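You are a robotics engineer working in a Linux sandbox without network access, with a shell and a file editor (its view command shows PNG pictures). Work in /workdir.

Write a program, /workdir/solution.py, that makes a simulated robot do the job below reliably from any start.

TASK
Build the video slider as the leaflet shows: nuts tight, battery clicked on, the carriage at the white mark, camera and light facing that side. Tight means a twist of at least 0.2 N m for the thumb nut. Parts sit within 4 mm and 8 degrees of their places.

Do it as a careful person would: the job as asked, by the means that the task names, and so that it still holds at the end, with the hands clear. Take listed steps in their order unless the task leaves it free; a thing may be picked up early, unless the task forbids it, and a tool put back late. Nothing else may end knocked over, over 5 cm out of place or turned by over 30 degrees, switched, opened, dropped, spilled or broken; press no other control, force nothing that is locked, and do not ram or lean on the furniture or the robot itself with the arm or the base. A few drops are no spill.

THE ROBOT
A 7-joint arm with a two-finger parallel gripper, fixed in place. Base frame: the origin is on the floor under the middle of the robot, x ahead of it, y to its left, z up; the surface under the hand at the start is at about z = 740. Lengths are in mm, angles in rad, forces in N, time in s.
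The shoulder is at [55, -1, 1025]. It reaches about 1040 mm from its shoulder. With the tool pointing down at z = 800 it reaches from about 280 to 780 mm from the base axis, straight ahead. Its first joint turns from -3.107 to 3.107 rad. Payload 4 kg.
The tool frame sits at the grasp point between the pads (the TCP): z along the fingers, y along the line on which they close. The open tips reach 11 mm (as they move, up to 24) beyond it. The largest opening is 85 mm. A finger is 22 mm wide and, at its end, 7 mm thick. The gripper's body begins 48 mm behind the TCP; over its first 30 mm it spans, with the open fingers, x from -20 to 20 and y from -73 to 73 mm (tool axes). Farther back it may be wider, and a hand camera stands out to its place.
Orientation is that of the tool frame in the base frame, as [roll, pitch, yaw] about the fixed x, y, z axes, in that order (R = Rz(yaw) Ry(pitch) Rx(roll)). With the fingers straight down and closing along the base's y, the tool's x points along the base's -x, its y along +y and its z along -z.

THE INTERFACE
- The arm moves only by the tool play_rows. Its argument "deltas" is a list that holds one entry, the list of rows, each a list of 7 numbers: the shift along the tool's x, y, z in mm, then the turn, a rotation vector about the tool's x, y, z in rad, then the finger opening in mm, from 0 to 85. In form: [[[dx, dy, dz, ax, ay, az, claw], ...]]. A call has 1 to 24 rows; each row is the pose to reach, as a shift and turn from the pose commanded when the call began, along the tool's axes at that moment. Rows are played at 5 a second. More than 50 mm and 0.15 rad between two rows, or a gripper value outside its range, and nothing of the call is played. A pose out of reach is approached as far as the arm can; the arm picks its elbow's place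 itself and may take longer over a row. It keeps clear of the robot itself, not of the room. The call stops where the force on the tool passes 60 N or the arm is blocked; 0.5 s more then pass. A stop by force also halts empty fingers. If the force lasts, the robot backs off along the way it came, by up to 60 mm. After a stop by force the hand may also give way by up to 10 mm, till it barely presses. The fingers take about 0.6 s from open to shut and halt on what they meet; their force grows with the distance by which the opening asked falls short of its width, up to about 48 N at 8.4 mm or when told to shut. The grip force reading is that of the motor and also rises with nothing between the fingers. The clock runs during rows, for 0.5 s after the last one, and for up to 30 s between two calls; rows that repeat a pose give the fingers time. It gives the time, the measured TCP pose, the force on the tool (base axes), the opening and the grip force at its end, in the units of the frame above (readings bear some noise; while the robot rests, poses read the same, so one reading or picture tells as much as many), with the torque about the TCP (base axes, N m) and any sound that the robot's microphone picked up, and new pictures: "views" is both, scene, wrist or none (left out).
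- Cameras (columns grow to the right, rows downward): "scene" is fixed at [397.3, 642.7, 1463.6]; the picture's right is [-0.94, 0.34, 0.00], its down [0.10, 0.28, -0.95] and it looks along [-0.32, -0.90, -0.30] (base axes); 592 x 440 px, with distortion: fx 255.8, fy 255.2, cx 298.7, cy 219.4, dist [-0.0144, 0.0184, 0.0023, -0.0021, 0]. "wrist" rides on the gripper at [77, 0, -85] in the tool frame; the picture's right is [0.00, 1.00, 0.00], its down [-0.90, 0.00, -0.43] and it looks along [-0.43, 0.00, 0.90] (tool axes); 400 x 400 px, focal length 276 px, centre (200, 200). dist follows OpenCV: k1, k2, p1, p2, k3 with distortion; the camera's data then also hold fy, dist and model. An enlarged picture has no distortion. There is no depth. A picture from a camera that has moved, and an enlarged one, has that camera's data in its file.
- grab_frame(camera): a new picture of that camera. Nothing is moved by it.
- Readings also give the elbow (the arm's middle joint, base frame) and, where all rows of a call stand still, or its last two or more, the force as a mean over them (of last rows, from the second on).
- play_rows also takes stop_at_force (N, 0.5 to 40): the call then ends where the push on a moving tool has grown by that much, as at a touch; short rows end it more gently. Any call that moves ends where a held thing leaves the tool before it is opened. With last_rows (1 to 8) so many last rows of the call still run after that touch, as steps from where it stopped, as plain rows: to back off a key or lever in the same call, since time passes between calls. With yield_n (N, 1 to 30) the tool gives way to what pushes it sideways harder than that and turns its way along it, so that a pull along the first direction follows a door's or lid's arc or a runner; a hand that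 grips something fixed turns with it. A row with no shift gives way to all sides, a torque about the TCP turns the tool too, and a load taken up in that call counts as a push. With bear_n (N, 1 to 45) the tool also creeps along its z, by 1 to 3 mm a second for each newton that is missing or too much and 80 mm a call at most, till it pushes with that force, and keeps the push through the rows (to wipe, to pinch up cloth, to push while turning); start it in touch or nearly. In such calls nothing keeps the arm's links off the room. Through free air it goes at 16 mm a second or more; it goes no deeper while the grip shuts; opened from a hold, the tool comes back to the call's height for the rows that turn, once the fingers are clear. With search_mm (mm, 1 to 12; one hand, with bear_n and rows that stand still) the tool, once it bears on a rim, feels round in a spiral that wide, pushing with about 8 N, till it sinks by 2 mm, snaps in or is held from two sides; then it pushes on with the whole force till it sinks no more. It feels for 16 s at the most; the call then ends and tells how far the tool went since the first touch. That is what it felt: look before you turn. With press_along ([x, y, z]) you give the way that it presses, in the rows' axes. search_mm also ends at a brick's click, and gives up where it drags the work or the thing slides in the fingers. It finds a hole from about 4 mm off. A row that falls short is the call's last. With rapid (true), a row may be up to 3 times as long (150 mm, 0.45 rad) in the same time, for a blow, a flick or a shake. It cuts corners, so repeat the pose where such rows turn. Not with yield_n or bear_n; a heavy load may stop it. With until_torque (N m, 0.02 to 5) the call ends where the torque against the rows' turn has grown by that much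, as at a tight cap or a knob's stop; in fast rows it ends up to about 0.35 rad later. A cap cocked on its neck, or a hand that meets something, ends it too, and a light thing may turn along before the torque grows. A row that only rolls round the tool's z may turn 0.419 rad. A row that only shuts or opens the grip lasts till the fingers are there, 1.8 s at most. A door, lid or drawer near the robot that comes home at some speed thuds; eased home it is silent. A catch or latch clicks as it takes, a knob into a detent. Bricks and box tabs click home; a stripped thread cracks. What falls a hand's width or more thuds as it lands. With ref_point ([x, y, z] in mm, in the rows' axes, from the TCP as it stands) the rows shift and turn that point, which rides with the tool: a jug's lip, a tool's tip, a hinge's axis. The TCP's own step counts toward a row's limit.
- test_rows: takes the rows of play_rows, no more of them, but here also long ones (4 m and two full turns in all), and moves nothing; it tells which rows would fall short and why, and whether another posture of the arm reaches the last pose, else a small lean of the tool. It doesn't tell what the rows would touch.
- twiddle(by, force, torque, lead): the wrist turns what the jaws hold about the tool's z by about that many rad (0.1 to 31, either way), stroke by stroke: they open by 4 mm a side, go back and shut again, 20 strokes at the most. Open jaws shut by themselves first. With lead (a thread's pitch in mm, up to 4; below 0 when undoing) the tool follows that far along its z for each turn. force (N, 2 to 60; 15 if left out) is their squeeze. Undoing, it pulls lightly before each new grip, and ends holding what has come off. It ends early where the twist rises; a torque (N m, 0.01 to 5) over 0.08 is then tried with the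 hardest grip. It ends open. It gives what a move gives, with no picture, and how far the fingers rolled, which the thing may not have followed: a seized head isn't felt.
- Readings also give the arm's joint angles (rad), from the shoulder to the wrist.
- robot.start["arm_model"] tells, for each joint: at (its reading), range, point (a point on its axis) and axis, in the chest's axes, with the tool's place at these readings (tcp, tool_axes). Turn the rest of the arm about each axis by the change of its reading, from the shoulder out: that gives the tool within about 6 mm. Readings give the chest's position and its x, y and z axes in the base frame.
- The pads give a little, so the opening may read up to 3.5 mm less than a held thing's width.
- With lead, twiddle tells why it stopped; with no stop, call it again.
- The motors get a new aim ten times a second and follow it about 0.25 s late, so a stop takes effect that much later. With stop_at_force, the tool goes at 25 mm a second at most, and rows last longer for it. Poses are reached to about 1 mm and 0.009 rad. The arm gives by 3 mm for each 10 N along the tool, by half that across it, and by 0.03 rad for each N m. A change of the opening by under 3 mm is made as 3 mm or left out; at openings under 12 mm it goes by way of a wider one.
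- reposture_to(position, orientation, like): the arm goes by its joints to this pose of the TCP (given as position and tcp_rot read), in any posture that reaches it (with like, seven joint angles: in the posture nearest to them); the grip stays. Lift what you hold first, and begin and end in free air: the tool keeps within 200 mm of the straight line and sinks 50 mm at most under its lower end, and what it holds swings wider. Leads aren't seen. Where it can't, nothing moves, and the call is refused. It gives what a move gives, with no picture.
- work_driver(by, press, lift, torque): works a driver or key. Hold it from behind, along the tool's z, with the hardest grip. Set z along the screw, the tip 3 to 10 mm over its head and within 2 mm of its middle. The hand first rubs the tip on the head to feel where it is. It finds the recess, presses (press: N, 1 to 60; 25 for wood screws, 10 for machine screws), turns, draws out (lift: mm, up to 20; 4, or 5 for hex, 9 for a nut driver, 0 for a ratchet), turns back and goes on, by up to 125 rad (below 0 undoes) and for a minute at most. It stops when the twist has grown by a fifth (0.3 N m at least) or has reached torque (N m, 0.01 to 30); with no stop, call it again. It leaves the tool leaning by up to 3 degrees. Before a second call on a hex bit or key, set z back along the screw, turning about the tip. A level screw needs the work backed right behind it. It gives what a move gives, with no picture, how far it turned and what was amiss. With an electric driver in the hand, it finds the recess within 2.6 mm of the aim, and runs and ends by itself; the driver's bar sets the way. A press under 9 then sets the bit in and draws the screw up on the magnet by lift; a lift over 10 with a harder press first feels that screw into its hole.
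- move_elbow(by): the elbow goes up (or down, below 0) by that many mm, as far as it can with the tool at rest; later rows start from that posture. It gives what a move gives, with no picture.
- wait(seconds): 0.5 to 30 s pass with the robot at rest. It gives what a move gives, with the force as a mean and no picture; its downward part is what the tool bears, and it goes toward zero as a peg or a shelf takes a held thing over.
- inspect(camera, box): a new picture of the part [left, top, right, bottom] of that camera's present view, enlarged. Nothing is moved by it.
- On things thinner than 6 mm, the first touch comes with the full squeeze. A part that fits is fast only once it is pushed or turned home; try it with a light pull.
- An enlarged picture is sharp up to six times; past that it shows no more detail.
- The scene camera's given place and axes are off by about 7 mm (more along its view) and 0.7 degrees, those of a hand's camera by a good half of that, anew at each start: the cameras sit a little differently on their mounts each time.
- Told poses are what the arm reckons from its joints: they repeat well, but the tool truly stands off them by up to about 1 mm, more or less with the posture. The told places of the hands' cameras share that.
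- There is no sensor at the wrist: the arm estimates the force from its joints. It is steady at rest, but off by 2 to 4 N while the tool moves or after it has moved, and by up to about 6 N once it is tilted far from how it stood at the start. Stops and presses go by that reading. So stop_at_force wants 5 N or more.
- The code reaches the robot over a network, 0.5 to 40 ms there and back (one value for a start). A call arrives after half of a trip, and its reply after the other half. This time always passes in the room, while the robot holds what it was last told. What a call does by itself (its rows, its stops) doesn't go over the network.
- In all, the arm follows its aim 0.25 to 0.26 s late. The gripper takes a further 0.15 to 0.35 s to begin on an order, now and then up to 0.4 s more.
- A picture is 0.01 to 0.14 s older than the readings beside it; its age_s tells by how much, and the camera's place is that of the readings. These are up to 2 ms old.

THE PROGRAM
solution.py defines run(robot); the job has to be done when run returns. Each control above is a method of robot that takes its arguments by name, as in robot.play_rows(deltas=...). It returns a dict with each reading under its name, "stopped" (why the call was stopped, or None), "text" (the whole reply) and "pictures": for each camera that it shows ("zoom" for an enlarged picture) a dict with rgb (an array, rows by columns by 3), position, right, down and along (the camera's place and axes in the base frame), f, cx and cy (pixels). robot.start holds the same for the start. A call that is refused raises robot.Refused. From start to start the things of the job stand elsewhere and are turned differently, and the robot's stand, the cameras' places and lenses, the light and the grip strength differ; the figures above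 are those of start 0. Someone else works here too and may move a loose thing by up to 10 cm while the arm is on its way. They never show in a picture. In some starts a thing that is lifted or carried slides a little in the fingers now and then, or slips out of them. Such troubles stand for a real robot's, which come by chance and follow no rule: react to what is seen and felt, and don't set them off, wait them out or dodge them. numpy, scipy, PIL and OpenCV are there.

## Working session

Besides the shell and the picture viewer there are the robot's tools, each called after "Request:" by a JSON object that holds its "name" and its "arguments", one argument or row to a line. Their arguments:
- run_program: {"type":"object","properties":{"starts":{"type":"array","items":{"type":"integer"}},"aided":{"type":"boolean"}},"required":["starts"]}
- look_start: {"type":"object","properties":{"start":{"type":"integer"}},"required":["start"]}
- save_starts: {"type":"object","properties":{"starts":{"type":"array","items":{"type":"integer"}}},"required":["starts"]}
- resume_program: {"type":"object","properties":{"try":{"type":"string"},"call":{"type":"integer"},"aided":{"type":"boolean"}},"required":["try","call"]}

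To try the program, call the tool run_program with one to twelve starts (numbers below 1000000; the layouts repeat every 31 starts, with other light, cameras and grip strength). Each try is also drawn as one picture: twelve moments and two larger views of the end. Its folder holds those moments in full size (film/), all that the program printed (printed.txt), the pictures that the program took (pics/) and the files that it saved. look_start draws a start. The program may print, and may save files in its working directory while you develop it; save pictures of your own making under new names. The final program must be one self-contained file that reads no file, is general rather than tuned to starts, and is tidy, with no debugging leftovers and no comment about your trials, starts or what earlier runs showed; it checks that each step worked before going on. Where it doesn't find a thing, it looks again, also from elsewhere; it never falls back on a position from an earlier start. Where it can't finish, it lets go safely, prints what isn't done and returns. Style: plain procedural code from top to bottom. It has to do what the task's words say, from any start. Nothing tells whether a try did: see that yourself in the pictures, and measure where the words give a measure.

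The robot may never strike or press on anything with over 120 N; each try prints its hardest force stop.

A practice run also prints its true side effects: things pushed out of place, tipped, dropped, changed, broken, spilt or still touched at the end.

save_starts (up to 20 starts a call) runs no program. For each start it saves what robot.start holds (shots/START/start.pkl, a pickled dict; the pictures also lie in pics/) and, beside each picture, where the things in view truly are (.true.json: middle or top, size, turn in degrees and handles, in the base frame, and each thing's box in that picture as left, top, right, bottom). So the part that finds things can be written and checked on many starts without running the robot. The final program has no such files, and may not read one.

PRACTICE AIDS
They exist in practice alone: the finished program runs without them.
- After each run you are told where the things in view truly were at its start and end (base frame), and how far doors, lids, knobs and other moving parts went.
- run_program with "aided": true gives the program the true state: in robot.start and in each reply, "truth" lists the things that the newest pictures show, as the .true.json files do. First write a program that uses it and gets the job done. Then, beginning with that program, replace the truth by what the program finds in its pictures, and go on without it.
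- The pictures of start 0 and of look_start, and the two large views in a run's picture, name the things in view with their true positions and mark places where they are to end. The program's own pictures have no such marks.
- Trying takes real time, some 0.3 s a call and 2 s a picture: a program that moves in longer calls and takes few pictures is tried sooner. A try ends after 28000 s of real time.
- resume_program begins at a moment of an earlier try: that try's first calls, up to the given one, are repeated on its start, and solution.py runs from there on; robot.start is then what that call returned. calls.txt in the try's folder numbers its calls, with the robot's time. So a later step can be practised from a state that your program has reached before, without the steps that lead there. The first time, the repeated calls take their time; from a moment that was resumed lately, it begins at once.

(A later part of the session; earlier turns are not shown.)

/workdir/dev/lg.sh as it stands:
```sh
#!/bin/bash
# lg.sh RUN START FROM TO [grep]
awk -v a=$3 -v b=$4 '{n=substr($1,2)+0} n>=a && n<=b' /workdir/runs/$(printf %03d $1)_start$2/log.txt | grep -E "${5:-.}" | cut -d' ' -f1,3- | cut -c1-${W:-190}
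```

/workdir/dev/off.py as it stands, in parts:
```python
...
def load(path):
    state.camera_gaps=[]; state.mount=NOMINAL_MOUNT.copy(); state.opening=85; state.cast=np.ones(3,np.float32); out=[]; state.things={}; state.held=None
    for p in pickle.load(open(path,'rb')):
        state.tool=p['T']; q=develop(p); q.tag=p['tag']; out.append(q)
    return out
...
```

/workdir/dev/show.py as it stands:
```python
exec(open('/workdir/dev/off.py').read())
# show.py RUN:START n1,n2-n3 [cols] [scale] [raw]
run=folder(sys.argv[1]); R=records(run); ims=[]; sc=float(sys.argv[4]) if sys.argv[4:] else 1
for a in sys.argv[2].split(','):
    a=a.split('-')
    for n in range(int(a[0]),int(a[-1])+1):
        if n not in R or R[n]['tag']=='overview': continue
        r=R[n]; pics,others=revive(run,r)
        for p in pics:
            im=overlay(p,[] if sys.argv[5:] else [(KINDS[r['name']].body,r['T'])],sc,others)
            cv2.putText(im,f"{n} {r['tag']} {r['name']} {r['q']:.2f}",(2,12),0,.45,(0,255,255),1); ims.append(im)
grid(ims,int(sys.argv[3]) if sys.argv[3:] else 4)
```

```bash
cd /workdir && W=230 dev/lg.sh 19 17 447 592; echo; W=230 dev/lg.sh 19 16 497 621
```

```text
#447 fit67 seated carriage q 0.92 [508.3 -401.8 773.4] [-0.79 0.16 -0.21] [2 0 -0] [-0.78 0.2 -0.86]
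#447 ===== level real 1450 cpu 132
#453 fit68 examine level q 0.99 [569.4 -238.9 740] 2 [-1.56 0.09 0.07]
#453 plan level skew [0 0 0] width 20 spare 15 tcp [-0 0 30.83] tilt 0.00 0.00 roll -0.63 0.91 stretch 565 616
#456 fit69 refit level q 0.06 [569.6 -239 740] 1.00 [-0.19 -0.06 -0] [-60.41 -79.04 0.07]
#456 TROUBLE the level is no longer where it was
#461 fit70 examine level q 0.00 [569.5 -239.2 740] 2 [-60.49 -79.19 0.01]
#473 spotted level ((0.96 [630 -160 756] [0 -0 -1]) (0.96 [630 -160 740] [0 0 1]) (0.44 [630 -170 751] [1 -0 0.1]))
#479 fit71 examine level q 0.95 [629.2 -160.2 756] 2 [-0.84 -0.16 -0.09]
#479 plan level none
#491 spot [441.28 -301.16 740] 75.99
#491 spot [541.28 -181.16 740] 75.94
#491 spot [417.28 -325.16 740] 75.90
#491 plan level none
#491 plan level none
#503 spot [433.28 -309.16 740] 75.99
#503 spot [541.28 -181.16 740] 75.15
#503 spot [409.28 -333.16 740] 73.58
#503 plan level none
#503 plan level none
#507 fit72 examine riser q 0.94 [744.9 -177.1 738.9] 2 [-1.05 -0.08 -1.09]
#519 spot [441.28 -301.16 740] 75.99
#519 spot [541.28 -181.16 740] 75.94
#519 spot [417.28 -325.16 740] 75.13
#519 plan riser skew [0 -0 0] width 36 spare 15 tcp [-2.18 0 32.53] tilt 0.13 0.13 roll -0.42 -0.01 stretch 670 444
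#522 fit73 refit riser q 0.99 [744.6 -176.4 738.9] 1.00 [-0.65 0.31 -0] [-1.39 0.55 -1.1]
#524 grip riser opening 36.00 width 36
#525 fit74 hold firm riser 0.98 [-0.1 0.1 -0.1] 0 | 0.93 [-0.1 0.1 -0] 0 | 0.68 [-0 0.1 -0.2] -2 | true [0.9 -0.6 -0.9]
#529 fit75 hold firm riser 0.99 [0 -0 -0.1] 1 | 0.89 [0 -0 -0] 0 | 0.84 [0 -0 -0] 0 | 0.84 [0.1 -0 -0.1] 0 | 0.77 [0.1 0 -0.2] 0 | 0.73 [0.1 -0 -0.2] 0 | true [1.5 -0.4 -0.9]
#538 fit76 examine level q 0.95 [629 -159.9 755.8] 2 [-0.94 0.05 -0.3]
#538 plan level none
#550 spot [541.28 -185.16 740] 75.15
#550 spot [533.28 -217.16 740] 64.00
#550 spot [517.28 -165.16 740] 59.96
#550 plan level none
#550 plan level none
#562 spot [541.28 -185.16 740] 75.94
#562 spot [537.28 -217.16 740] 64.79
#562 spot [517.28 -165.16 740] 60.00
#562 plan level none
#562 plan level none
#562 TROUBLE the level cannot be gripped
#568 fit77 examine level q 0.94 [628.9 -160 755.7] 2 [-1.08 -0.01 -0.37]
#568 plan level none
#580 spot [541.28 -185.16 740] 75.94
#580 spot [537.28 -217.16 740] 64.79
#580 spot [517.28 -165.16 740] 60.00
#580 plan level none
#580 plan level none
#592 spot [541.28 -185.16 740] 75.15
#592 spot [533.28 -217.16 740] 64.00
#592 spot [517.28 -165.16 740] 59.96
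#592 plan level none
#592 plan level none
#592 TROUBLE the level cannot be gripped

#497 fit72 seated carriage q 0.92 [506.6 -491.5 772.8] [-0.39 -0.02 -0.51] [2 -2 4] [-0.38 -0.49 -1.49]
#497 ===== level real 1566 cpu 176
#503 fit73 examine level q 1.00 [607.2 -110.9 739.6] 2 [-0.77 0.09 -0.34]
#503 plan level skew [0 0 0] width 20 spare 15 tcp [-0 0 30.83] tilt 0.00 0.00 roll -0.12 -0.68 stretch 561 679
#506 fit74 refit level q 0.97 [607.3 -110.8 739.6] 1.00 [0 0.13 -0.05] [-0.73 0.21 -0.39]
#508 grip level opening 20.00 width 20
#509 fit75 hold firm level 0.96 [0.2 0.1 0] -3 | 0.91 [0.2 0.1 0] -3 | 0.66 [-0.2 0.1 0.6] -9 | true [0.5 -0.8 -0.5]
#511 SOUND {'heard': 'thud'}
#511 STOP stopped in row 12: the held thing left the tool; the commanded pose is now the measured one time: 1413.2
#511 TROUBLE a move was stopped (stopped in row 12: the held thing left the tool; the commanded pose is now the measured one)
#517 fit76 examine level q 0.00 [576.2 -277.5 739.9] 2 [-54.76 -43.48 -0.03]
#529 spotted level ((0.95 [631 -234 754] [0 0 -1]) (0.71 [630 -234 739] [0 -0 1]) (0.38 [632 -227 749] [1 -0 -0]))
#535 fit77 examine level q 0.95 [630.9 -233.7 754.2] 2 [-0.1 0.31 -1.84]
#535 plan level none
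#547 spot [516.3 -202.3 740] 80.00
#547 spot [536.3 -226.3 740] 80.00
#547 spot [416.3 -402.3 740] 78.40
#547 plan level none
#547 plan level none
#559 spot [516.3 -202.3 740] 80.00
#559 spot [536.3 -226.3 740] 80.00
#559 spot [432.3 -386.3 740] 79.95
#559 plan level none
#559 plan level none
#564 fit78 examine riser q 0.99 [691.4 -347.9 739.5] 2 [-0.6 -0.87 -0.49]
#576 spot [520.3 -202.3 740] 80.00
#576 spot [440.3 -378.3 740] 81.59
#576 spot [416.3 -398.3 740] 79.18
#576 plan riser skew [0 0 0] width 36 spare 15 tcp [2.18 0 32.53] tilt 0.13 0.13 roll -1.97 -0.01 stretch 705 582
#580 fit79 refit riser q 0.97 [691.3 -348 739.5] 1.00 [0.14 0.01 -0] [-0.71 -0.95 -0.49]
#582 grip riser opening 36.10 width 36
#583 fit80 hold firm riser 0.98 [0.1 0.1 -0] -5 | 0.93 [0.1 0.1 -0] -5 | 0.69 [0.4 0.1 -0.9] 29 | true [-0.6 0.1 -0.4]
#587 fit81 hold firm riser 0.98 [0 0 -0.1] -2 | 0.89 [-0 0 -0.1] -1 | 0.84 [-0 0 -0.1] -1 | 0.84 [0 0 -0.1] -2 | 0.77 [0.1 0 -0] -15 | 0.74 [0.1 0 -0] -15 | true [0.2 -0.7 -0.5]
#597 fit82 examine level q 0.95 [631 -234.3 754.5] 2 [0.01 -0.3 -1.55]
#597 plan level none
#609 spot [516.3 -202.3 740] 80.00
#609 spot [536.3 -226.3 740] 80.00
#609 spot [540.3 -258.3 740] 74.36
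#609 plan level none
#609 plan level none
#621 spot [520.3 -202.3 740] 80.00
#621 spot [536.3 -230.3 740] 78.30
#621 spot [540.3 -310.3 740] 74.30
#621 plan level none
#621 plan level none
#621 TROUBLE the level cannot be gripped
```

```bash
cd /workdir && python3 dev/show.py 19:16 73,77 2 1 raw && cp tmp/a.png tmp/b.png && python3 dev/show.py 19:17 71 2 1 raw
```

```text
(no output)
```

View /workdir/tmp/b.png

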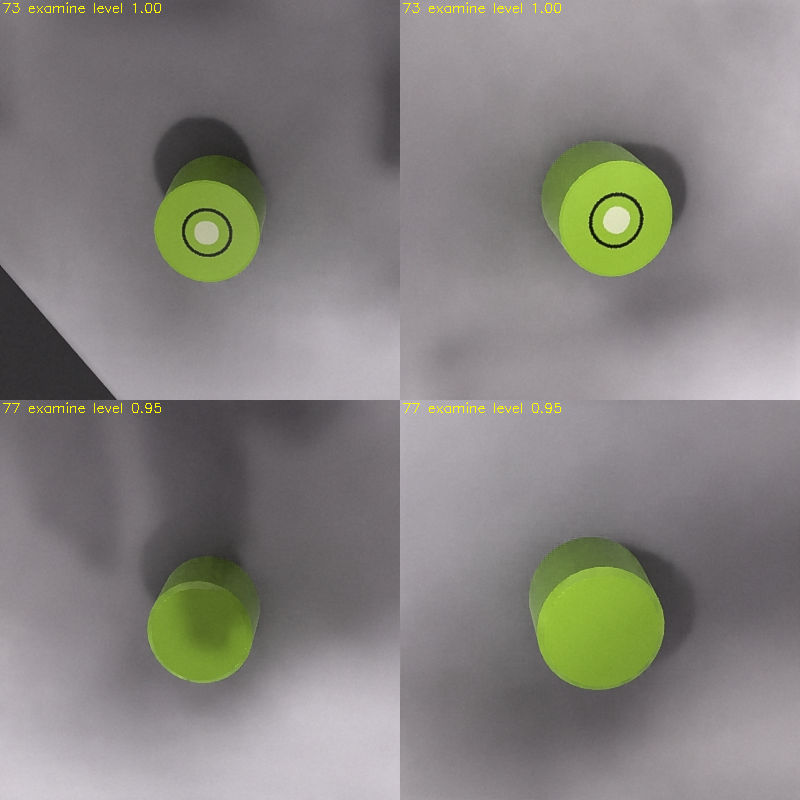

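View /workdir/tmp/a.png

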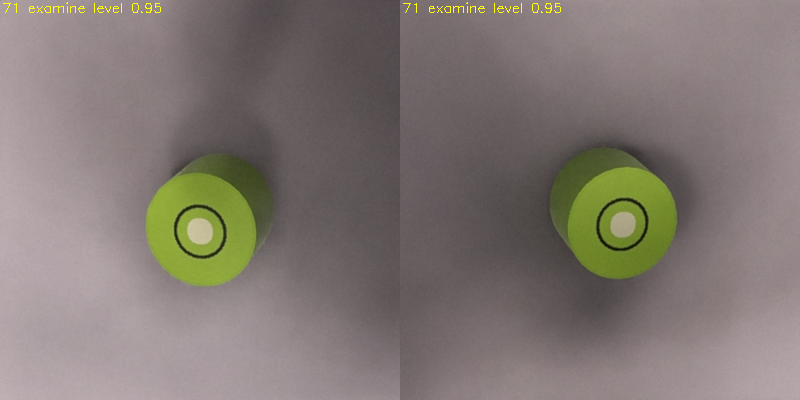

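```bash
cd /workdir; W=250 dev/lg.sh 19 18 447 520; echo ...; W=200 dev/lg.sh 19 18 520 734 'fit|TROUBLE|plan|====='
```

```text
#448 fit66 examine level q 1.00 [698.6 72.4 739.6] 2 [-0.4 1.43 -0.38]
#448 plan level skew [0 0 0] width 20 spare 15 tcp [-0 0 30.83] tilt 0.00 0.00 roll 1.85 2.09 stretch 645 568
#451 fit67 refit level q 1.00 [698.7 71.4 739.5] 1.00 [0.97 -0.35 -0.03] [-0.35 0.39 -0.41]
#453 grip level opening 20.00 width 20
#454 fit68 hold firm level 0.93 [0 -0.5 0] 2 | 0.88 [-0 -0.5 0] 1 | 0.63 [-0.6 -0.4 0.8] -4 | true [-0.6 0.3 -0.3]
#457 fit69 hold firm level 0.93 [-0 0 0] 0 | 0.83 [-0 -0 -0] 0 | 0.78 [-0 -0 -0] 0 | 0.78 [-0.1 0 0.1] 0 | 0.71 [-0.6 0 0.7] -2 | 0.68 [-0.6 0 0.8] -1 | true [-0.5 0.4 -0.2]
#457 fit70 host carriage q 0.89 [588.2 -217.8 773.1] 0.40 [-0.19 -0.72 0] [0.22 0.24 -1.23]
#458 above [-0.25 -0.97 6.31] [1 1 -0] F (-1.20 1.20 1.50) op 20.00 
#459 landed [-0.36 -0.1 0.01] [-2 1 -0] F (-2.80 1.10 4.20) op 20.00 
#460 pushed [-0.34 0 0.01] [-2 1 -0] F (-3.60 1.30 8.00) op 20.00 
#467 fit71 seated level q 1.00 [591.1 -169.4 794.6] [0.05 0.45 0.31] [3 6 -0] [0.04 0.53 -0.32]
#467 ===== riser real 1496 cpu 120
#472 fit72 examine riser q 0.97 [751.1 20.6 739.4] 2 [-0.9 1.66 -0.61]
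#472 plan riser skew [0 0 0] width 36 spare 15 tcp [2.57 0 35.5] tilt 0.13 0.13 roll 1.05 -1.10 stretch 713 597
#475 fit73 refit riser q 0.98 [750.9 19.8 739.2] 1.00 [-0.88 -0.15 -0.21] [-1.11 0.79 -0.83]
#477 grip riser opening 36.00 width 36
#478 fit74 hold firm riser 0.99 [0.2 -0.5 0.1] 1 | 0.94 [0.2 -0.5 0.1] 1 | 0.68 [-0.1 -0.5 0.7] 11 | true [-0.6 0.2 -0.6]
#479 STOP stopped in row 5: the held thing left the tool; the commanded pose is now the measured one time: 1351.5
#479 TROUBLE a move was stopped (stopped in row 5: the held thing left the tool; the commanded pose is now the measured one)
#484 fit75 examine riser q 0.99 [750.2 19.3 739.5] 2 [0.24 1.35 -0.51]
#484 plan riser skew [0 -0 0] width 36 spare 15 tcp [2.57 0 35.5] tilt 0.13 0.13 roll -2.11 2.04 stretch 713 597
#488 fit76 refit riser q 1.00 [750.2 18.8 739.3] 1.00 [-0.46 -0.22 -0.21] [0.24 0.84 -0.72]
#490 grip riser opening 36.00 width 36
#491 fit77 hold firm riser 0.99 [0.1 -0.5 0.1] 0 | 0.94 [0.1 -0.5 0.1] 0 | 0.69 [-0.3 -0.5 0.8] 4 | true [0.6 -0.7 -0.7]
#496 fit78 hold firm riser 0.33 [-0 0 0.1] 0 | 0.32 [0.2 0.1 -1.6] 0 | 0.28 [0.2 0.1 -1.6] 0 | 0.25 [-0.3 0 -0.9] -1 | 0.32 [0 0 -1.7] 45 | 0.24 [3.7 -0 -5.7] 88 | true [-0.9 0.4 4.4]
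#496 fit79 host carriage q 0.98 [588.1 -217.3 773.1] 0.27 [0.11 -0.08 0] [0.07 0.65 -1.21]
#497 above [-0.46 -0.11 10.07] [-3 2 -2] F (-2.20 0.20 0.10) op 36.00 
#498 landed [0 -0.11 5.08] [-1 6 -2] F (-2.40 1.10 5.60) op 36.00 
#499 pushed [0.15 0.4 5.07] [-1 4 -2] F (-3.60 1.00 15.00) op 36.00 
#501 fit80 hold SLID riser 0.33 [-0 0 -0] 0 | 0.40 [0.4 0 -3] -1 | 0.35 [0.4 0 -3.1] -1 | 0.27 [-0.5 -0 -1.6] 2 | 0.32 [0 -0 0.6] 177 | 0.15 [5.7 0 -8.9] 78 | true [-0.7 0.3 4]
#502 above [0.39 -0.1 9.75] [-3 3 -2] F (-2.90 0.00 0.10) op 36.00 
#503 landed [0.54 0.16 8.24] [-1 1 -0] F (-3.40 0.10 9.50) op 36.00 
#505 fit81 hold firm riser 0.33 [-0 0 0] 0 | 0.28 [0.2 0 -1.3] 0 | 0.23 [0.2 0 -1.1] 0 | 0.19 [-0 0 0] 0 | 0.22 [0.3 0 -1.1] -47 | 0.15 [5.7 0 -7.1] 47 | true [-1 -0.1 7]
#506 above [0.24 0.4 10.31] [2 -1 -1] F (1.40 0.70 0.20) op 36.00 
#507 landed [0.37 0.37 8.11] [1 1 0] F (0.60 0.00 7.80) op 36.00 
#509 fit82 hold firm riser 0.36 [-0 0 0] 0 | 0.26 [-0 0 0] 0 | 0.22 [-0 0 0] 0 | 0.21 [-0 0 0] 0 | 0.27 [0.3 0 0.9] 86 | 0.04 [3.7 -0 -4.8] 17 | true [-1.4 0.5 7.4]
#510 above [-0.2 0.15 9.8] [1 1 -1] F (-0.10 2.00 0.80) op 36.00 
#511 landed [0.11 0.02 8] [0 1 0] F (-1.90 2.10 8.90) op 36.00 
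#513 fit83 hold firm riser 0.39 [-0 -0 -0] 0 | 0.32 [0.2 -0 -1.5] 0 | 0.27 [0.2 -0 -1.2] 0 | 0.23 [-0 0 0] 0 | 0.27 [0.2 -0 -1.2] -53 | 0.14 [5.8 0 -7.3] 42 | true [-1.5 -0.3 7.8]
#514 above [0.43 -0.13 10.39] [1 -1 1] F (-0.40 -1.30 0.30) op 36.00 
#515 landed [0.31 0.33 8] [0 2 1] F (-1.00 -1.40 9.40) op 36.00 
#517 fit84 hold firm riser 0.37 [-0 0 0] 0 | 0.27 [-0 0 0] 0 | 0.22 [-0 0 0] 0 | 0.22 [-0 0 0] 0 | 0.32 [0.4 0 0.9] 88 | 0.07 [2.8 -0 -3.3] 37 | true [-1 0.2 7.4]
#518 above [-0.37 0.3 10.09] [0 2 -1] F (0.50 2.60 1.20) op 36.00 
#519 landed [0.33 0.34 8.09] [0 2 -1] F (-1.40 2.90 10.40) op 36.00 
...
#521 fit85 hold firm riser 0.38 [-0 0 0] 0 | 0.31 [-0 0 0] 0 | 0.26 [-0 0 0] 0 | 0.28 [-0.1 -0 0.1] 0 | 0.19 [-0.2 -0 1.1] 56 | 0.16 [6.3 0 -8.8] -2 | true [-1.1 0.6 6.8]
#525 fit86 examine carriage q 0.83 [588.9 -217.6 773] 2 [0.69 1.35 -1.26]
#527 fit87 hold firm riser 0.32 [0 0 -0] 0 | 0.32 [0.2 0 -1.2] 0 | 0.26 [0.2 0 -1.2] 0 | 0.26 [-0.2 0 -0.7] -1 | 0.25 [0.1 0 -0.8] -45 | 0.12 [5.7 -0 -6.9] 48 | true [-1.4 -0.1 7.5]
#527 fit88 host carriage q 0.96 [588.4 -217.8 773] 0.27 [-0.49 -0.24 -0] [0.2 1.11 -1.26]
#531 fit89 hold firm riser 0.36 [-0 -0 0] 0 | 0.26 [-0 -0 0] 0 | 0.21 [-0 -0 0] 0 | 0.20 [-0 -0 0] 0 | 0.20 [0.5 -0 -1.7] -63 | 0.19 [5.6 -0 -7.3] 24 | true [-0.9 0 7.2]
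#535 fit90 hold firm riser 0.33 [-0 -0 0] 0 | 0.22 [0 -0 -0] 0 | 0.17 [0 -0 -0] 0 | 0.16 [-0 -0 0] 0 | 0.18 [0.4 0 -1.6] -63 | 0.17 [5.7 -0 -7.4] 29 | true [-1.6 0.3 7.1]
#539 fit91 hold firm riser 0.41 [-0 -0 0] 0 | 0.31 [-0 -0 0] 0 | 0.26 [-0 -0 0] 0 | 0.27 [-0 -0 0] 0 | 0.29 [0.7 0 0.5] 88 | 0.04 [3.6 -0 -4.5] 27 | true [-1.2 -0.3 6.9]
#543 fit92 hold firm riser 0.36 [-0 -0 -0] 0 | 0.35 [0.2 -0 -1.6] 0 | 0.22 [0 -0 -0.1] 0 | 0.22 [-0 0 0] 0 | 0.25 [0.3 -0 -1.4] -54 | 0.15 [6.1 0 -7.6] 42 | true [-1.3 -0 7.7]
#547 fit93 hold firm riser 0.35 [-0 -0 0] 0 | 0.25 [-0 -0 -0] 0 | 0.20 [-0 -0 -0] 0 | 0.20 [-0 -0 0] 0 | 0.23 [0.8 0 0.4] 94 | 0.15 [5.9 -0 -8.2] -9 | true [-1.1 -0.1 7]
#551 fit94 hold firm riser 0.34 [-0 0 0] 0 | 0.29 [0.2 -0 -1.6] 0 | 0.18 [-0 0 -0] 0 | 0.19 [-0 0 0] 0 | 0.18 [0.4 0 -1.5] -58 | 0.16 [6.1 -0 -7.7] 39 | true [-1.6 0.6 7.6]
#555 fit95 hold firm riser 0.40 [-0 -0 0] 0 | 0.30 [-0 -0 0] 0 | 0.24 [-0 -0 0] 0 | 0.24 [-0 -0 0] 0 | 0.18 [-0.2 0 -0] -18 | 0.14 [6.4 -0 -8.8] 2 | true [-1.4 -0.3 7.3]
#559 fit96 hold firm riser 0.36 [-0 0 0] 0 | 0.24 [-0 0 0] 0 | 0.19 [-0 0 0] 0 | 0.20 [-0 0 0] 0 | 0.23 [0.7 0 0.4] 89 | 0.18 [5.9 -0 -8.2] -3 | true [-1 0.3 7]
#563 fit97 hold firm riser 0.36 [-0 0 -0] 0 | 0.26 [0 0 -0] 0 | 0.19 [0 0 -0] 0 | 0.21 [-0 0 0] 0 | 0.16 [-0.1 0 -0.2] -20 | 0.17 [6.3 -0 -8.4] 12 | true [-1.7 -0.2 7.5]
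#567 fit98 hold firm riser 0.35 [-0 -0 -0] 0 | 0.25 [-0 -0 0] 0 | 0.20 [-0 -0 -0] 0 | 0.20 [-0 -0 0] 0 | 0.12 [-0.1 0 -0.2] -19 | 0.20 [6.2 -0 -8.1] 18 | true [-1 -0.3 7.7]
#571 fit99 hold firm riser 0.35 [-0 -0 -0] 0 | 0.25 [0 -0 -0] 0 | 0.19 [0 -0 -0] 0 | 0.20 [-0 -0 0] 0 | 0.25 [0.7 0 0.5] 90 | 0.19 [5.7 0 -8] -11 | true [-1.6 -0.2 6.6]
#575 fit100 hold firm riser 0.37 [-0 0 0] 0 | 0.28 [-0 0 0] 0 | 0.22 [-0 0 0] 0 | 0.21 [-0 0 0] 0 | 0.24 [0.5 0 0.6] 79 | 0.19 [0.8 0 0.2] 73 | true [-1 0 7]
#579 fit101 hold firm riser 0.37 [-0 0 -0] 0 | 0.26 [0 0 -0] 0 | 0.21 [0 0 -0] 0 | 0.20 [-0 0 0] 0 | 0.09 [-0.1 0 0.3] 12 | 0.16 [6.3 -0 -8.6] 3 | true [-1.7 0.1 7.3]
#583 fit102 hold firm riser 0.36 [-0 -0 -0] 0 | 0.27 [0 -0 -0] 0 | 0.22 [0 -0 -0] 0 | 0.20 [-0 0 0] 0 | 0.13 [-0.1 -0 0.4] 21 | 0.20 [5.8 0 -7.9] 5 | true [-1.4 -0.3 7.1]
#587 fit103 hold firm riser 0.32 [-0 -0 -0] 0 | 0.22 [0 -0 -0] 0 | 0.17 [0 -0 -0] 0 | 0.18 [-0 -0 0] 0 | 0.24 [0.7 0 0.5] 92 | 0.01 [3.5 0 -4.3] 32 | true [-1.2 0.3 6.8]
#591 fit104 hold firm riser 0.35 [-0 -0 0] 0 | 0.25 [-0 0 -0] 0 | 0.19 [0 -0 -0] 0 | 0.20 [-0 0 0] 0 | 0.09 [-0.1 0 0.4] 18 | 0.12 [2 0 -1.2] 89 | true [-1.4 0.3 7.3]
#595 fit105 hold firm riser 0.36 [-0 -0 0] 0 | 0.27 [-0 -0 -0] 0 | 0.21 [0 -0 -0] 0 | 0.20 [-0 0 0] 0 | 0.16 [-0 0 -0.3] -21 | 0.17 [6.5 0 -8.7] 7 | true [-1.4 -0.5 7.4]
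#599 fit106 examine carriage q 0.84 [588.8 -219.5 772.8] 2 [0.45 1.39 -1.5]
#601 fit107 hold firm riser 0.45 [0 0 -0.1] -1 | 0.35 [0 0 -0.3] -1 | 0.30 [0 0 -0.3] -1 | 0.30 [0 0 -0.2] -2 | 0.26 [-0.3 -0 -0.1] -25 | 0.10 [5 -0 -5.8] 61 | true [-1.8 0.6 6.8]
#601 fit108 host carriage q 0.96 [588.4 -219.6 772.8] 0.24 [-0.36 -0.1 -0.02] [0.08 1.29 -1.52]
#605 fit109 hold firm riser 0.35 [-0 -0 0.1] 0 | 0.24 [-0 -0 0.1] 0 | 0.19 [-0 -0 0.1] 0 | 0.19 [0 0 0.1] 0 | 0.13 [-0.1 0 -0.1] -20 | 0.15 [5.8 0 -7.8] 9 | true [-1.3 -0.4 7.7]
#609 fit110 hold firm riser 0.32 [-0 -0 0] 0 | 0.24 [-0 -0 0] 0 | 0.18 [-0 -0 0] 0 | 0.17 [-0 -0 0] 0 | 0.22 [0.7 0 0.6] 96 | 0.04 [4.3 0 -5.6] 20 | true [-1.6 -0.4 6.8]
#613 fit111 hold firm riser 0.34 [0 -0 0] 0 | 0.24 [0 -0 0] 0 | 0.19 [0 -0 0] 0 | 0.19 [-0 0 -0] 0 | 0.23 [0.9 0 0.3] 96 | 0.15 [5.9 -0 -8.2] -7 | true [-1.6 -0.3 7]
#617 fit112 hold firm riser 0.34 [0 -0 -0] 0 | 0.29 [0.2 -0 -1.6] 0 | 0.12 [0.2 -0 -1.1] 0 | 0.19 [-0 0 -0] 0 | 0.20 [0.2 -0 -1.4] -64 | 0.14 [6.2 0 -7.9] 38 | true [-1.7 0.3 7.6]
#621 fit113 hold firm riser 0.38 [0 -0 0] 0 | 0.29 [0 -0 0] 0 | 0.24 [0 -0 0] 0 | 0.24 [-0 0 0] 0 | 0.23 [1.1 0 0.2] 97 | 0.15 [5.8 -0 -7.9] -1 | true [-1.6 0.1 6.9]
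#625 fit114 hold firm riser 0.39 [0 -0 -0] 0 | 0.30 [0 -0 -0.1] 0 | 0.26 [0 -0 -0.1] 0 | 0.27 [-0 0 -0] -1 | 0.20 [-0.1 0 -0.2] -19 | 0.15 [6.5 -0 -8.9] -1 | true [-1.3 -0.2 6.9]
#629 fit115 hold firm riser 0.38 [0 0 -0] 0 | 0.28 [0 -0 -0] 0 | 0.23 [0 -0 -0] 0 | 0.21 [0 0 -0] 0 | 0.21 [1 0 0.2] 91 | 0.14 [5.6 -0 -7.6] -2 | true [-1.3 -0.2 7.2]
#633 fit116 hold firm riser 0.36 [0 -0 0] 0 | 0.27 [0 -0 -0] 0 | 0.22 [0 -0 -0] 0 | 0.25 [-0 0 0] 0 | 0.21 [0.5 -0 -1.8] -68 | 0.15 [5.6 -0 -7.4] 20 | true [-1.3 -0.5 7.1]
#637 fit117 hold firm riser 0.45 [0 -0 -0] 0 | 0.35 [0 -0 -0] 0 | 0.29 [0 -0 -0] 0 | 0.30 [-0 0 0] -1 | 0.25 [-0 0 -0.3] -21 | 0.03 [4.4 -0 -5.3] 42 | true [-1.2 -0.1 7.6]
#641 fit118 hold firm riser 0.38 [-0 -0 0] 0 | 0.20 [0.2 -0 -1.1] 0 | 0.23 [0 -0 -0] 0 | 0.23 [-0 -0 0] 0 | 0.22 [0.4 -0 -1.6] -65 | 0.14 [6.1 -0 -7.8] 33 | true [-1.5 0.2 7.4]
#645 fit119 hold firm riser 0.40 [0 -0 -0] 0 | 0.30 [0 -0 -0] 0 | 0.24 [0 -0 -0] 0 | 0.23 [0 -0 -0] 0 | 0.25 [0.8 -0 0.3] 84 | 0.13 [5.8 -0 -8.3] -18 | true [-1.9 0.3 7.5]
#649 fit120 hold firm riser 0.38 [0 -0 -0] 0 | 0.28 [0 -0 -0] 0 | 0.25 [0 -0 -0] 0 | 0.26 [0 0 -0] 0 | 0.27 [0.7 -0 0.5] 90 | 0.03 [4.2 0 -5.4] 16 | true [-1.4 0 7]
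#653 fit121 hold firm riser 0.41 [-0 -0 -0] 0 | 0.30 [0 -0 -0] 0 | 0.25 [0 -0 -0] 0 | 0.27 [-0 0 0] 0 | 0.16 [-0.1 0 0.5] 25 | 0.15 [6.5 -0 -8.9] -1 | true [-1.6 0.1 7.2]
#657 fit122 hold firm riser 0.37 [0 -0 -0] 0 | 0.27 [0 -0 -0] 0 | 0.22 [0 -0 -0] 0 | 0.21 [-0 0 0] 0 | 0.23 [1 -0 0.1] 89 | 0.14 [5.8 0 -8] -8 | true [-1.1 -0.1 7.4]
#661 fit123 hold firm riser 0.38 [0 -0 -0] 0 | 0.28 [0 -0 -0] 0 | 0.23 [0 -0 -0] 0 | 0.24 [0 -0 -0] 0 | 0.13 [0 -0 -0.4] -23 | 0.14 [5.6 -0 -7.4] 15 | true [-1.4 0.6 7]
#665 fit124 hold firm riser 0.43 [-0 -0 -0] 0 | 0.34 [0 0 -0] 0 | 0.30 [0 -0 -0] 0 | 0.29 [-0 -0 0] -1 | 0.24 [-0 0 -0.3] -20 | 0.15 [6.4 -0 -8.6] 4 | true [-1 0.5 7.7]
#669 fit125 hold firm riser 0.40 [-0 -0 -0] 0 | 0.30 [0 -0 -0] 0 | 0.26 [0 -0 -0] 0 | 0.30 [-0 -0 0] -1 | 0.19 [-0 -0 -0.3] -20 | 0.15 [6.3 -0 -8.4] 9 | true [-1.4 -0.1 7.4]
#669 TROUBLE the riser does not go in
#675 fit126 hold SLID riser 0.40 [-0 -0.1 0] 0 | 0.30 [-0 -0.1 0] 0 | 0.84 [-1.1 0 8.1] 0 | 0.24 [-0 -0 0] 0 | 0.18 [0 -0.1 0] 0 | 0.55 [-1.6 0 5.1] 334 | true [0.2 0 6.6]
#687 fit127 examine riser q 0.96 [749.7 19.2 739.4] 2 [-0.33 1.18 -0.63]
#687 plan riser skew [0 0 0] width 36 spare 15 tcp [2.57 0 35.5] tilt 0.13 0.13 roll 1.03 1.75 stretch 713 562
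#691 fit128 refit riser q 0.98 [749.2 18.2 739.1] 1.00 [-1.05 -0.01 -0.22] [-0.77 0.23 -0.85]
#694 fit129 hold firm riser 0.97 [-0.2 -0.5 0.1] 0 | 0.92 [-0.2 -0.5 0.1] 0 | 0.69 [-0.5 -0.5 0.6] 13 | true [-0.3 0.5 -0.9]
#697 fit130 hold firm riser 0.95 [0 0.1 0.1] -1 | 0.85 [0 0.1 0.1] 0 | 0.80 [0 0.1 0.1] 0 | 0.80 [0 0 0] -1 | 0.73 [0 0 0.1] -13 | 0.67 [0.3 0 -1] 51 | true [-0.9 0.7 -0.5]
#697 fit131 host carriage q 0.86 [588 -221.6 772.8] 0.29 [-0.79 -2.13 0.02] [-0.35 1.27 -1.48]
#708 fit132 seated riser q 0.96 [587.9 -221.8 790.3] [0.05 -0.4 -0.38] [-20 -3 3] [-0.17 1.07 -1.71]
#708 ===== drive real 1964 cpu 147
#713 fit133 examine drive q 0.98 [468.6 -482.8 739.5] 2 [0.59 1.18 -0.55]
#713 plan drive skew [0 0 0] width 30 spare 15 tcp [-0 0 51.23] tilt 0.00 0.03 roll 1.35 2.01 stretch 637 595
#717 fit134 refit drive q 0.99 [468.3 -482.9 739.3] 1.00 [0.29 -0.06 -0.17] [0.34 1.12 -0.71]
#720 fit135 hold firm drive 0.95 [-0.2 -0.3 0] -4 | 0.89 [-0.2 -0.4 0] -4 | 0.62 [-0.8 -0.4 0.7] 3 | true [-0.3 0.3 -0.7]
#723 fit136 hold firm drive 0.97 [0 0.1 0.1] 2 | 0.87 [0 0.1 0.1] 1 | 0.82 [0 0.1 0.1] 1 | 0.82 [0.1 0.1 0] 2 | 0.75 [-0.4 0.1 0.6] 9 | 0.72 [-0.6 0.1 0.7] 11 | true [-1.1 -0 -0.3]
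#723 fit137 host carriage q 1.00 [588.6 -221.8 772.8] 0.22 [-0.18 -0.09 -0.01] [0.28 1.12 -1.53]
#734 fit138 seated drive q 0.97 [586.2 -267.9 782.4] [-0.29 -0.14 -0.05] [-20 4 2] [0.04 0.85 -1.65]
#734 ===== left post real 2005 cpu 150
```

```bash
cd /workdir; W=200 dev/lg.sh 19 36 783 850; echo; for s in 12 15 18 19 32; do grep -E 'forced|seated filter' runs/019_start$s/log.txt | tail -4 | cut -c1-150; done
```

```text
#783 ===== filter real 2013 cpu 211
#787 fit141 examine filter q 0.98 [124 -530 743.8] 2 
#787 plan filter skew [0 0 0] width 3.20 spare 15 tcp [-0 0 66.87] tilt 0.04 0.00 roll -0.96 1.81 stretch 553 683
#791 fit142 refit filter q 0.99 [123.5 -529.5 743.8] 0.88 [0.11 0.7 -0.07] 
#793 grip filter opening 2.90 width 3.20
#794 fit143 hold firm filter 0.86 [-0.5 0.1 -0] -1 | 0.81 [-0.5 0.1 -0] 0 | 0.56 [-0.4 0.1 0.1] -18 | true 
#798 fit144 hold firm filter 0.90 [0 0.1 0] 0 | 0.80 [0 0.1 0.1] 0 | 0.75 [0 0.1 0.1] 0 | 0.77 [0.1 -0 -0] 1 | 0.68 [0.3 0 -0.3] 5 | 0.66 [1 0 -0.8] -7 | true 
#798 fit145 host light q 0.88 [445.7 -547.8 838] 0.86 [-0.17 0.03 0.01] 
#799 above [-0.19 -0.52 39.84] [-5 -2 3] F (-0.20 -0.50 0.10) op 2.90 
#800 landed [-0.45 0.52 34.24] [6 -1 3] F (-1.00 -0.70 2.20) op 2.90 
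#801 pushed [0.26 0.93 4.54] [10 -2 3] F (-2.10 1.30 11.50) op 2.90 
#802 pushed [0.26 0.93 4.54] [10 -2 3] F (-1.80 0.90 11.10) op 2.90 
#803 forced [-0.02 0.94 1.44] [10 -2 3] F (-2.10 0.60 11.00) op 2.90 
#804 forced [0.43 1.48 -1.96] [10 -2 3] F (-1.90 0.80 11.60) op 2.90 
#805 forced [0.56 1.39 -3.86] [11 -2 3] F (-1.80 1.30 12.50) op 2.90 
#812 fit146 seated filter q 0.94 [433.9 -537.8 841.2] [0.73 0.44 -2.73] [-10 -10 8] 
#816 fit147 seated filter q 0.97 [433.9 -538 841.1] [0.7 0.25 -2.8] [-10 -13 9] 
#816 TROUBLE the filter does not sit in its place
#820 fit148 examine filter q 0.89 [433.8 -538.1 840.6] 2 
#820 plan filter skew [0 0 0] width 3.20 spare 15 tcp [-0 0 69.87] tilt 0.02 0.00 roll -1.34 1.81 stretch 686 684
#824 fit149 refit filter q 0.99 [432.8 -537.5 840.6] 0.72 [-0.19 1.2 -0.02] 
#826 grip filter opening 2.90 width 3.20
#827 fit150 hold firm filter 0.85 [-0.1 0.1 -0] -1 | 0.80 [-0.1 0.1 -0] -1 | 0.23 [1.5 0.1 0.1] 79 | true 
#831 fit151 hold firm filter 0.90 [0 0 -0] 0 | 0.80 [0 0 -0] 0 | 0.75 [0 0 -0] 0 | 0.77 [-0 0 -0] 0 | 0.69 [0.6 0 -0.3] -22 | 0.67 [0.7 0 -0.4] -22 | true 
#831 fit152 host light q 0.90 [446.1 -547.5 838] 0.88 [0.59 -0.13 -0.01] 
#832 above [-0.11 0.01 40.56] [0 1 -1] F (0.70 0.00 0.90) op 2.90 
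#833 landed [0.24 -0.08 34.86] [0 -1 -1] F (0.50 -1.00 2.40) op 2.90 
#834 pushed [-0.17 0.69 4.76] [5 -1 -1] F (-1.40 1.50 11.70) op 2.90 
#835 pushed [-0.1 0.61 4.66] [5 -1 -1] F (-1.60 1.50 11.50) op 2.90 
#836 forced [0.5 -0.07 1.86] [5 -1 -1] F (-1.60 0.80 10.40) op 2.90 
#837 forced [0.1 0.38 -0.94] [5 -1 -1] F (-0.90 0.50 10.50) op 2.90 
#838 forced [0.45 0.42 -3.54] [7 -1 -1] F (-0.50 0.90 12.40) op 2.90 
#845 fit153 seated filter q 0.95 [434 -537.7 840.9] [0.71 0.1 -3.02] [-17 -18 6] 
#849 fit154 seated filter q 0.97 [433.8 -537.9 841.1] [0.95 0.1 -2.83] [-16 -19 8] 
#849 TROUBLE the filter does not sit in its place

#721 1776s forced [0.02 -1.09 -1.68] [-4 1 3] F (-1.50 1.50 6.70) op 2.70 
#722 1777s forced [-0.05 -1.22 -3.37] [-7 1 3] F (-1.40 1.70 8.20) op 2.70 
#729 1789s fit129 seated filter q 0.85 [442.5 -380.6 842.6] [0.96 0.84 -1.26] [-1 -2 -2] 
#731 1838s forced [-0.57 -0.96 2.67] [-10 6 3] F (-0.30 0.70 11.80) op 2.80 
#732 1839s forced [-0.85 -0.82 -1.13] [-8 6 3] F (-0.30 1.30 10.60) op 2.80 
#733 1840s forced [-0.86 -1.24 -3.73] [-8 6 4] F (-0.20 -0.10 10.60) op 2.80 
#740 1852s fit128 seated filter q 0.96 [352 -548.7 842.3] [0.28 0.32 -1.56] [-5 -9 -2] 
#928 2085s forced [1.33 0.43 -2.83] [5 -7 2] F (-2.90 0.50 12.00) op 2.80 
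#929 2086s forced [1.57 0.47 -2.93] [7 -9 2] F (-3.60 1.00 16.20) op 2.80 
#930 2087s forced [1.87 0.74 -3.33] [11 -9 2] F (-4.30 1.30 19.90) op 2.80 
#937 2099s fit183 seated filter q 0.98 [569.6 -301.7 839.8] [0.55 -0.25 -1.95] [-30 -10 4] 
#710 1801s forced [0.44 0.9 -2.97] [6 -1 -0] F (-0.40 0.60 4.00) op 3.00 
#711 1802s forced [0.23 0.82 -4.37] [4 -1 -0] F (-0.60 1.30 6.50) op 3.00 
#718 1813s fit128 seated filter q 0.94 [431.9 -447.7 841.3] [0.01 0.1 -2.29] [-9 -1 -3] 
#858 2115s forced [-0.21 -2.27 0.15] [-5 4 -1] F (-1.00 -0.70 13.10) op 2.80 
#859 2116s forced [0.35 -1.84 -2.25] [-5 4 -1] F (-1.60 -0.20 13.90) op 2.80 
#860 2118s forced [0.14 -2.33 -4.85] [-7 4 -1] F (-0.30 0.00 15.00) op 2.80 
#867 2131s fit150 seated filter q 0.94 [407.9 482.7 842.3] [-0.03 0.36 -1.23] [-2 -4 -8] 
```

```bash
cd /workdir && python3 - <<'E'
import json,glob
seen={}
for f in glob.glob('shots/*/pics/*.true.json')+glob.glob('runs/*/pics/*.true.json')[:50]:
    d=json.load(open(f))
    d=d if isinstance(d,list) else d.get('things',d)
    for t in d:
        seen.setdefault(t['name'],t)
for k,t in seen.items(): print(k,{a:b for a,b in t.items() if a not in('name','box')})
E
python3 dev/show.py 19:36 147 2 1
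```

```text
slider base {'centre': [450.0, -388.0, 770.0], 'size': [356.0, 80.0, 60.0], 'yaw': -136.0, 'tilt': 0, 'foot_top_z': [740.0, 800.0]}
rod saddle {'centre': [485.0, -75.0, 750.0], 'size': [24.0, 59.0, 20.0], 'yaw': -159.0, 'tilt': 0, 'foot_top_z': [740.0, 760.0]}
slider rod {'centre': [297.0, -160.0, 747.0], 'size': [342.0, 15.0, 15.0], 'yaw': -133.0, 'tilt': 0, 'foot_top_z': [740.0, 755.0]}
rod clamp {'centre': [747.0, -147.0, 748.0], 'size': [24.0, 59.0, 16.0], 'yaw': 41.0, 'tilt': 0, 'foot_top_z': [740.0, 756.0]}
carriage {'centre': [402.0, -296.0, 753.0], 'size': [190.0, 59.0, 26.0], 'yaw': -135.0, 'tilt': 0, 'foot_top_z': [740.0, 766.0]}
bubble level {'centre': [516.0, -152.0, 748.0], 'size': [20.0, 20.0, 16.0], 'yaw': -52.0, 'tilt': 0, 'foot_top_z': [740.0, 756.0]}
camera riser {'centre': [550.0, 32.0, 756.0], 'size': [36.0, 36.0, 32.0], 'yaw': 143.0, 'tilt': 0, 'foot_top_z': [740.0, 772.0]}
mini camera {'centre': [251.0, -571.0, 764.0], 'size': [58.0, 49.0, 48.0], 'yaw': -149.0, 'tilt': 0, 'foot_top_z': [740.0, 788.0]}
accessory post {'centre': [144.0, -459.0, 780.0], 'size': [12.0, 12.0, 70.0], 'yaw': -146.0, 'tilt': 0, 'foot_top_z': [745.0, 815.0]}
memory drive {'centre': [410.0, -563.0, 766.0], 'size': [10.0, 30.0, 52.0], 'yaw': -162.0, 'tilt': 0, 'foot_top_z': [740.0, 792.0]}
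microphone {'centre': [205.0, -628.0, 770.0], 'size': [22.0, 22.0, 60.0], 'yaw': -114.0, 'tilt': 0, 'foot_top_z': [740.0, 800.0]}
windscreen {'centre': [392.0, -634.0, 761.0], 'size': [32.0, 31.0, 43.0], 'yaw': -174.0, 'tilt': 0, 'foot_top_z': [740.0, 783.0]}
cube light {'centre': [234.0, -612.0, 762.0], 'size': [46.0, 33.0, 44.0], 'yaw': 3.0, 'tilt': 0, 'foot_top_z': [740.0, 784.0]}
```

View /workdir/tmp/a.png

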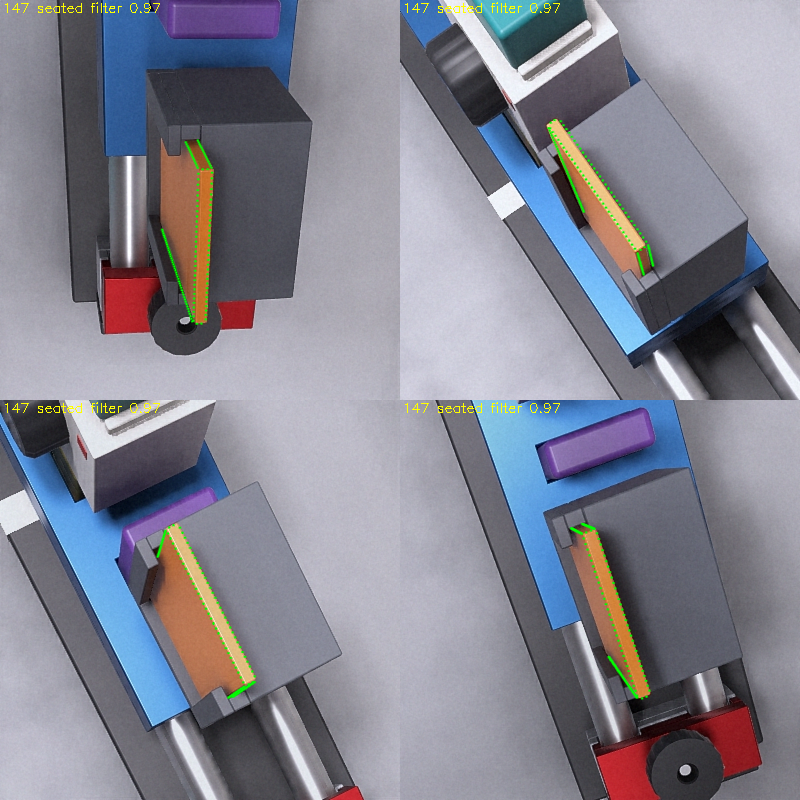

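```bash
cd /workdir; W=170 dev/lg.sh 19 32 586 779 'fit|TROUBLE|plan|=====|landed|spotted' | grep -v 'hold firm'; W=250 dev/lg.sh 19 12 585 614
```

```text
#590 TROUBLE a move was stopped (stopped in row 12: the held thing left the tool; the commanded pose is now the measured one)
#595 fit99 examine post q 0.14 [543.1 113.7 744.8] 2 [-25.69 95.6 13.76]
#607 spotted post ((0.38 [572 3 745] [0 -0 1]) (0.27 [572 -3 740] [0 -0 1]) (0.23 [586 86 743] [1 0 -0]) (0.22 [573 103 744] [1 0.1 -0]))
#615 fit100 examine post q 0.27 [570.6 24.1 745.9] 4 [0.76 3.18 14.82]
#615 spotted post ((0.82 [573 54 765] [1 0 0]) (0.48 [573 55 776] [1 0.1 0.1]) (0.41 [561 184 784] [0.9 -0.3 0]) (0.36 [565 90 788] [1 -0 0]))
#619 fit101 examine post q 0.95 [572.2 54.3 765.7] 2 [0.4 0.27 -0.65]
#619 plan post none
#631 plan post skew [0 0 0] width 12 spare 15 tcp [-22.51 0 69] tilt 0.51 1.05 roll -2.30 0.51 stretch 557 588
#636 fit102 refit post q 1.00 [570.1 -15.8 765] 1.00 [0.01 0.48 -0.11] [-0.09 0.17 -0.66]
#652 fit105 examine post q 0.96 [333 355.4 741.2] 2 [-0.08 -0.54 1.21]
#652 plan post skew [0 0 0] width 12 spare 15 tcp [-0 0 68] tilt 0.00 0.00 roll -1.77 1.38 stretch 458 596
#657 fit106 refit post q 0.86 [333.3 354.5 741.2] 1.00 [-0.89 0.38 -0.05] [0.23 -1.47 1.16]
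#664 fit109 host carriage q 0.84 [451.8 414.8 773.6] 0.29 [0.65 0.42 0.02] [0.85 -0.18 -0.72]
#666 landed [-0.47 0.06 11.47] [-1 1 4] F (-2.90 0.30 -0.80) op 12.00 
#675 fit110 seated post q 0.97 [396.9 472.9 783.5] [0.13 0.04 -0.01] [3 -4 6] [0.03 -0.11 -0.5]
#675 ===== camera real 1867 cpu 211
#679 fit111 examine camera q 0.82 [605.1 196.5 740] 2 [-0.06 -0.45 -0.26]
#679 plan camera skew [0 0 0] width 58 spare 15 tcp [0 -2.24 44.99] tilt 0.13 0.13 roll 0.81 -0.05 stretch 609 630
#682 fit112 refit camera q 0.77 [604.9 196.2 740] 1.00 [0.05 0.35 -0.03] [-0.22 -0.77 -0.28]
#689 fit115 host riser q 0.98 [452.7 414.6 791.5] 0.19 [0.6 -0.43 -0] [0.69 0.56 -0.52]
#691 landed [0.11 -0.95 7.75] [-5 -0 -0] F (-1.50 0.00 5.50) op 58.00 
#695 landed [0.09 -0.21 7.54] [-2 2 -0] F (-0.40 -1.90 5.60) op 58.00 
#699 landed [-0.02 0.11 3.35] [-3 2 -0] F (-0.40 -0.80 -1.50) op 58.00 
#708 fit118 seated camera q 0.90 [452.1 415.2 816] [0.16 -0.11 0.09] [-3 0 2] [0.6 -0.48 -0.25]
#708 ===== light real 1920 cpu 216
#713 fit119 examine light q 0.89 [646.3 127.1 739.8] 2 
#713 plan light skew [0 0 0] width 46 spare 15 tcp [0 0 35.36] tilt 0.00 0.00 roll -2.14 -0.19 stretch 603 602
#717 fit120 refit light q 0.89 [646 127.3 739.7] 1.00 [-0.32 0.12 -0.11] 
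#724 fit123 host post q 0.95 [398.8 473.8 783.5] 0.38 [1.7 0.88 -0] [1.79 0.74 -0.49]
#726 landed [0.26 -0.5 15.7] [-5 0 -2] F (-1.40 -0.40 6.30) op 46.00 
#730 landed [0.01 -0.6 15.65] [0 -1 5] F (-1.40 -1.40 4.80) op 46.00 
#734 landed [-0.16 -1.18 15.66] [-1 -1 5] F (-0.70 -0.70 6.00) op 46.00 
#738 landed [0.12 -1.02 15.64] [-3 -3 -4] F (-1.10 -0.60 6.10) op 46.00 
#742 landed [0.02 -0.53 15.55] [-3 -2 -4] F (-1.10 -1.20 4.70) op 46.00 
#746 landed [0 0.68 11.43] [6 5 5] F (-0.10 -1.90 0.60) op 46.00 
#755 fit129 seated light q 0.94 [397 472.7 837.1] [-0.1 0.18 -0.47] [8 -1 11] 
#755 ===== microphone real 2000 cpu 221
#759 fit130 examine microphone q 0.85 [760.9 190.5 739.6] 2 [-0.06 -0.49 -0.45]
#759 plan microphone skew [0 -0 0] width 16 spare 15 tcp [0 1.3 53.86] tilt 0.13 0.13 roll 0.58 0.10 stretch 695 558
#762 fit131 refit microphone q 0.86 [760.9 190.2 739.6] 1.00 [-0.21 0.21 -0.03] [-0.06 -0.79 -0.48]
#768 fit134 host post q 1.00 [506.6 355.3 783.4] 0.42 [-0.51 -1.43 0] [-0.4 -0.71 -0.6]
#770 landed [-0.14 0.14 10.98] [2 -0 -2] F (-0.50 -0.60 0.10) op 16.00 
#779 fit135 seated microphone q 0.91 [506.7 356 837.1] [1.43 -0.87 -0.55] [1 1 3] [-0.24 -0 -0.95]
#779 ===== battery real 2040 cpu 225
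#585 fit98 seated post q 1.00 [452.9 -390.4 783.6] [0.02 0.51 -0.3] [1 -2 -7] [-0.02 -0.36 -0.4]
#585 ===== camera real 1636 cpu 142
#589 fit99 examine camera q 0.86 [326.4 -520.8 740.2] 2 [0.17 0.03 -0.08]
#589 plan camera skew [0 -0 0] width 58 spare 15 tcp [0 -2.24 44.99] tilt 0.13 0.13 roll 0.31 -0.19 stretch 548 537
#593 fit100 refit camera q 0.88 [326.7 -520.2 740.3] 1.00 [-0.64 -0.18 0.11] [0.52 0.6 0.03]
#595 grip camera opening 58.10 width 58
#596 fit101 hold SLID camera 0.64 [0.1 -0.2 -0] 2 | 0.78 [0.1 -0.7 -0.1] 2 | 0.51 [0.3 -0.7 -0.4] 0 | true [0.8 -0.2 0.1]
#599 fit102 hold SLID camera 0.35 [0 -0 -0.3] -1 | 0.29 [-0.3 0 2.1] 0 | 0.42 [-0.5 -0 3.6] 0 | 0.17 [-0.2 -0 -0.2] -2 | 0.20 [0.1 -0 0.3] -33 | 0.23 [-1.8 -0 3.8] -21 | true [-0.2 0.3 3.5]
#599 fit103 host riser q 0.89 [509.7 -333.4 791.9] 0.11 [0.56 0.41 -0] [0.66 0.55 -0.11]
#600 above [-0.05 0.68 10.01] [2 0 0] F (-0.80 0.90 -2.10) op 58.10 
#601 landed [-0.48 0.81 7.71] [2 0 0] F (-2.20 2.10 5.00) op 58.10 
#603 fit104 hold SLID camera 0.57 [-0 0 -0] 0 | 0.47 [0 0 -0] 0 | 0.42 [0 0 -0] 0 | 0.49 [0.2 0 -0.1] 3 | 0.60 [0.2 0 -0.2] 25 | 0.58 [0.2 0 -0.2] 26 | true [-0 0.6 0.5]
#604 above [0.11 -0.2 9.95] [-1 -3 -1] F (-0.80 0.80 -3.40) op 58.10 
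#605 landed [0.18 0.01 3.25] [-1 -3 -1] F (-1.20 0.90 -3.10) op 58.10 
#606 pushed [0.18 0.53 -0.05] [1 -3 -1] F (-2.50 1.80 1.30) op 58.10 
#607 pushed [0.18 0.53 -0.05] [1 -3 -0] F (-2.60 1.80 1.30) op 58.10 
#614 fit105 seated camera q 0.93 [510.3 -334.1 816.3] [-0.69 1 -0.04] [2 -3 -1] [-0.12 -0.47 -0.01]
#614 ===== light real 1683 cpu 147
```

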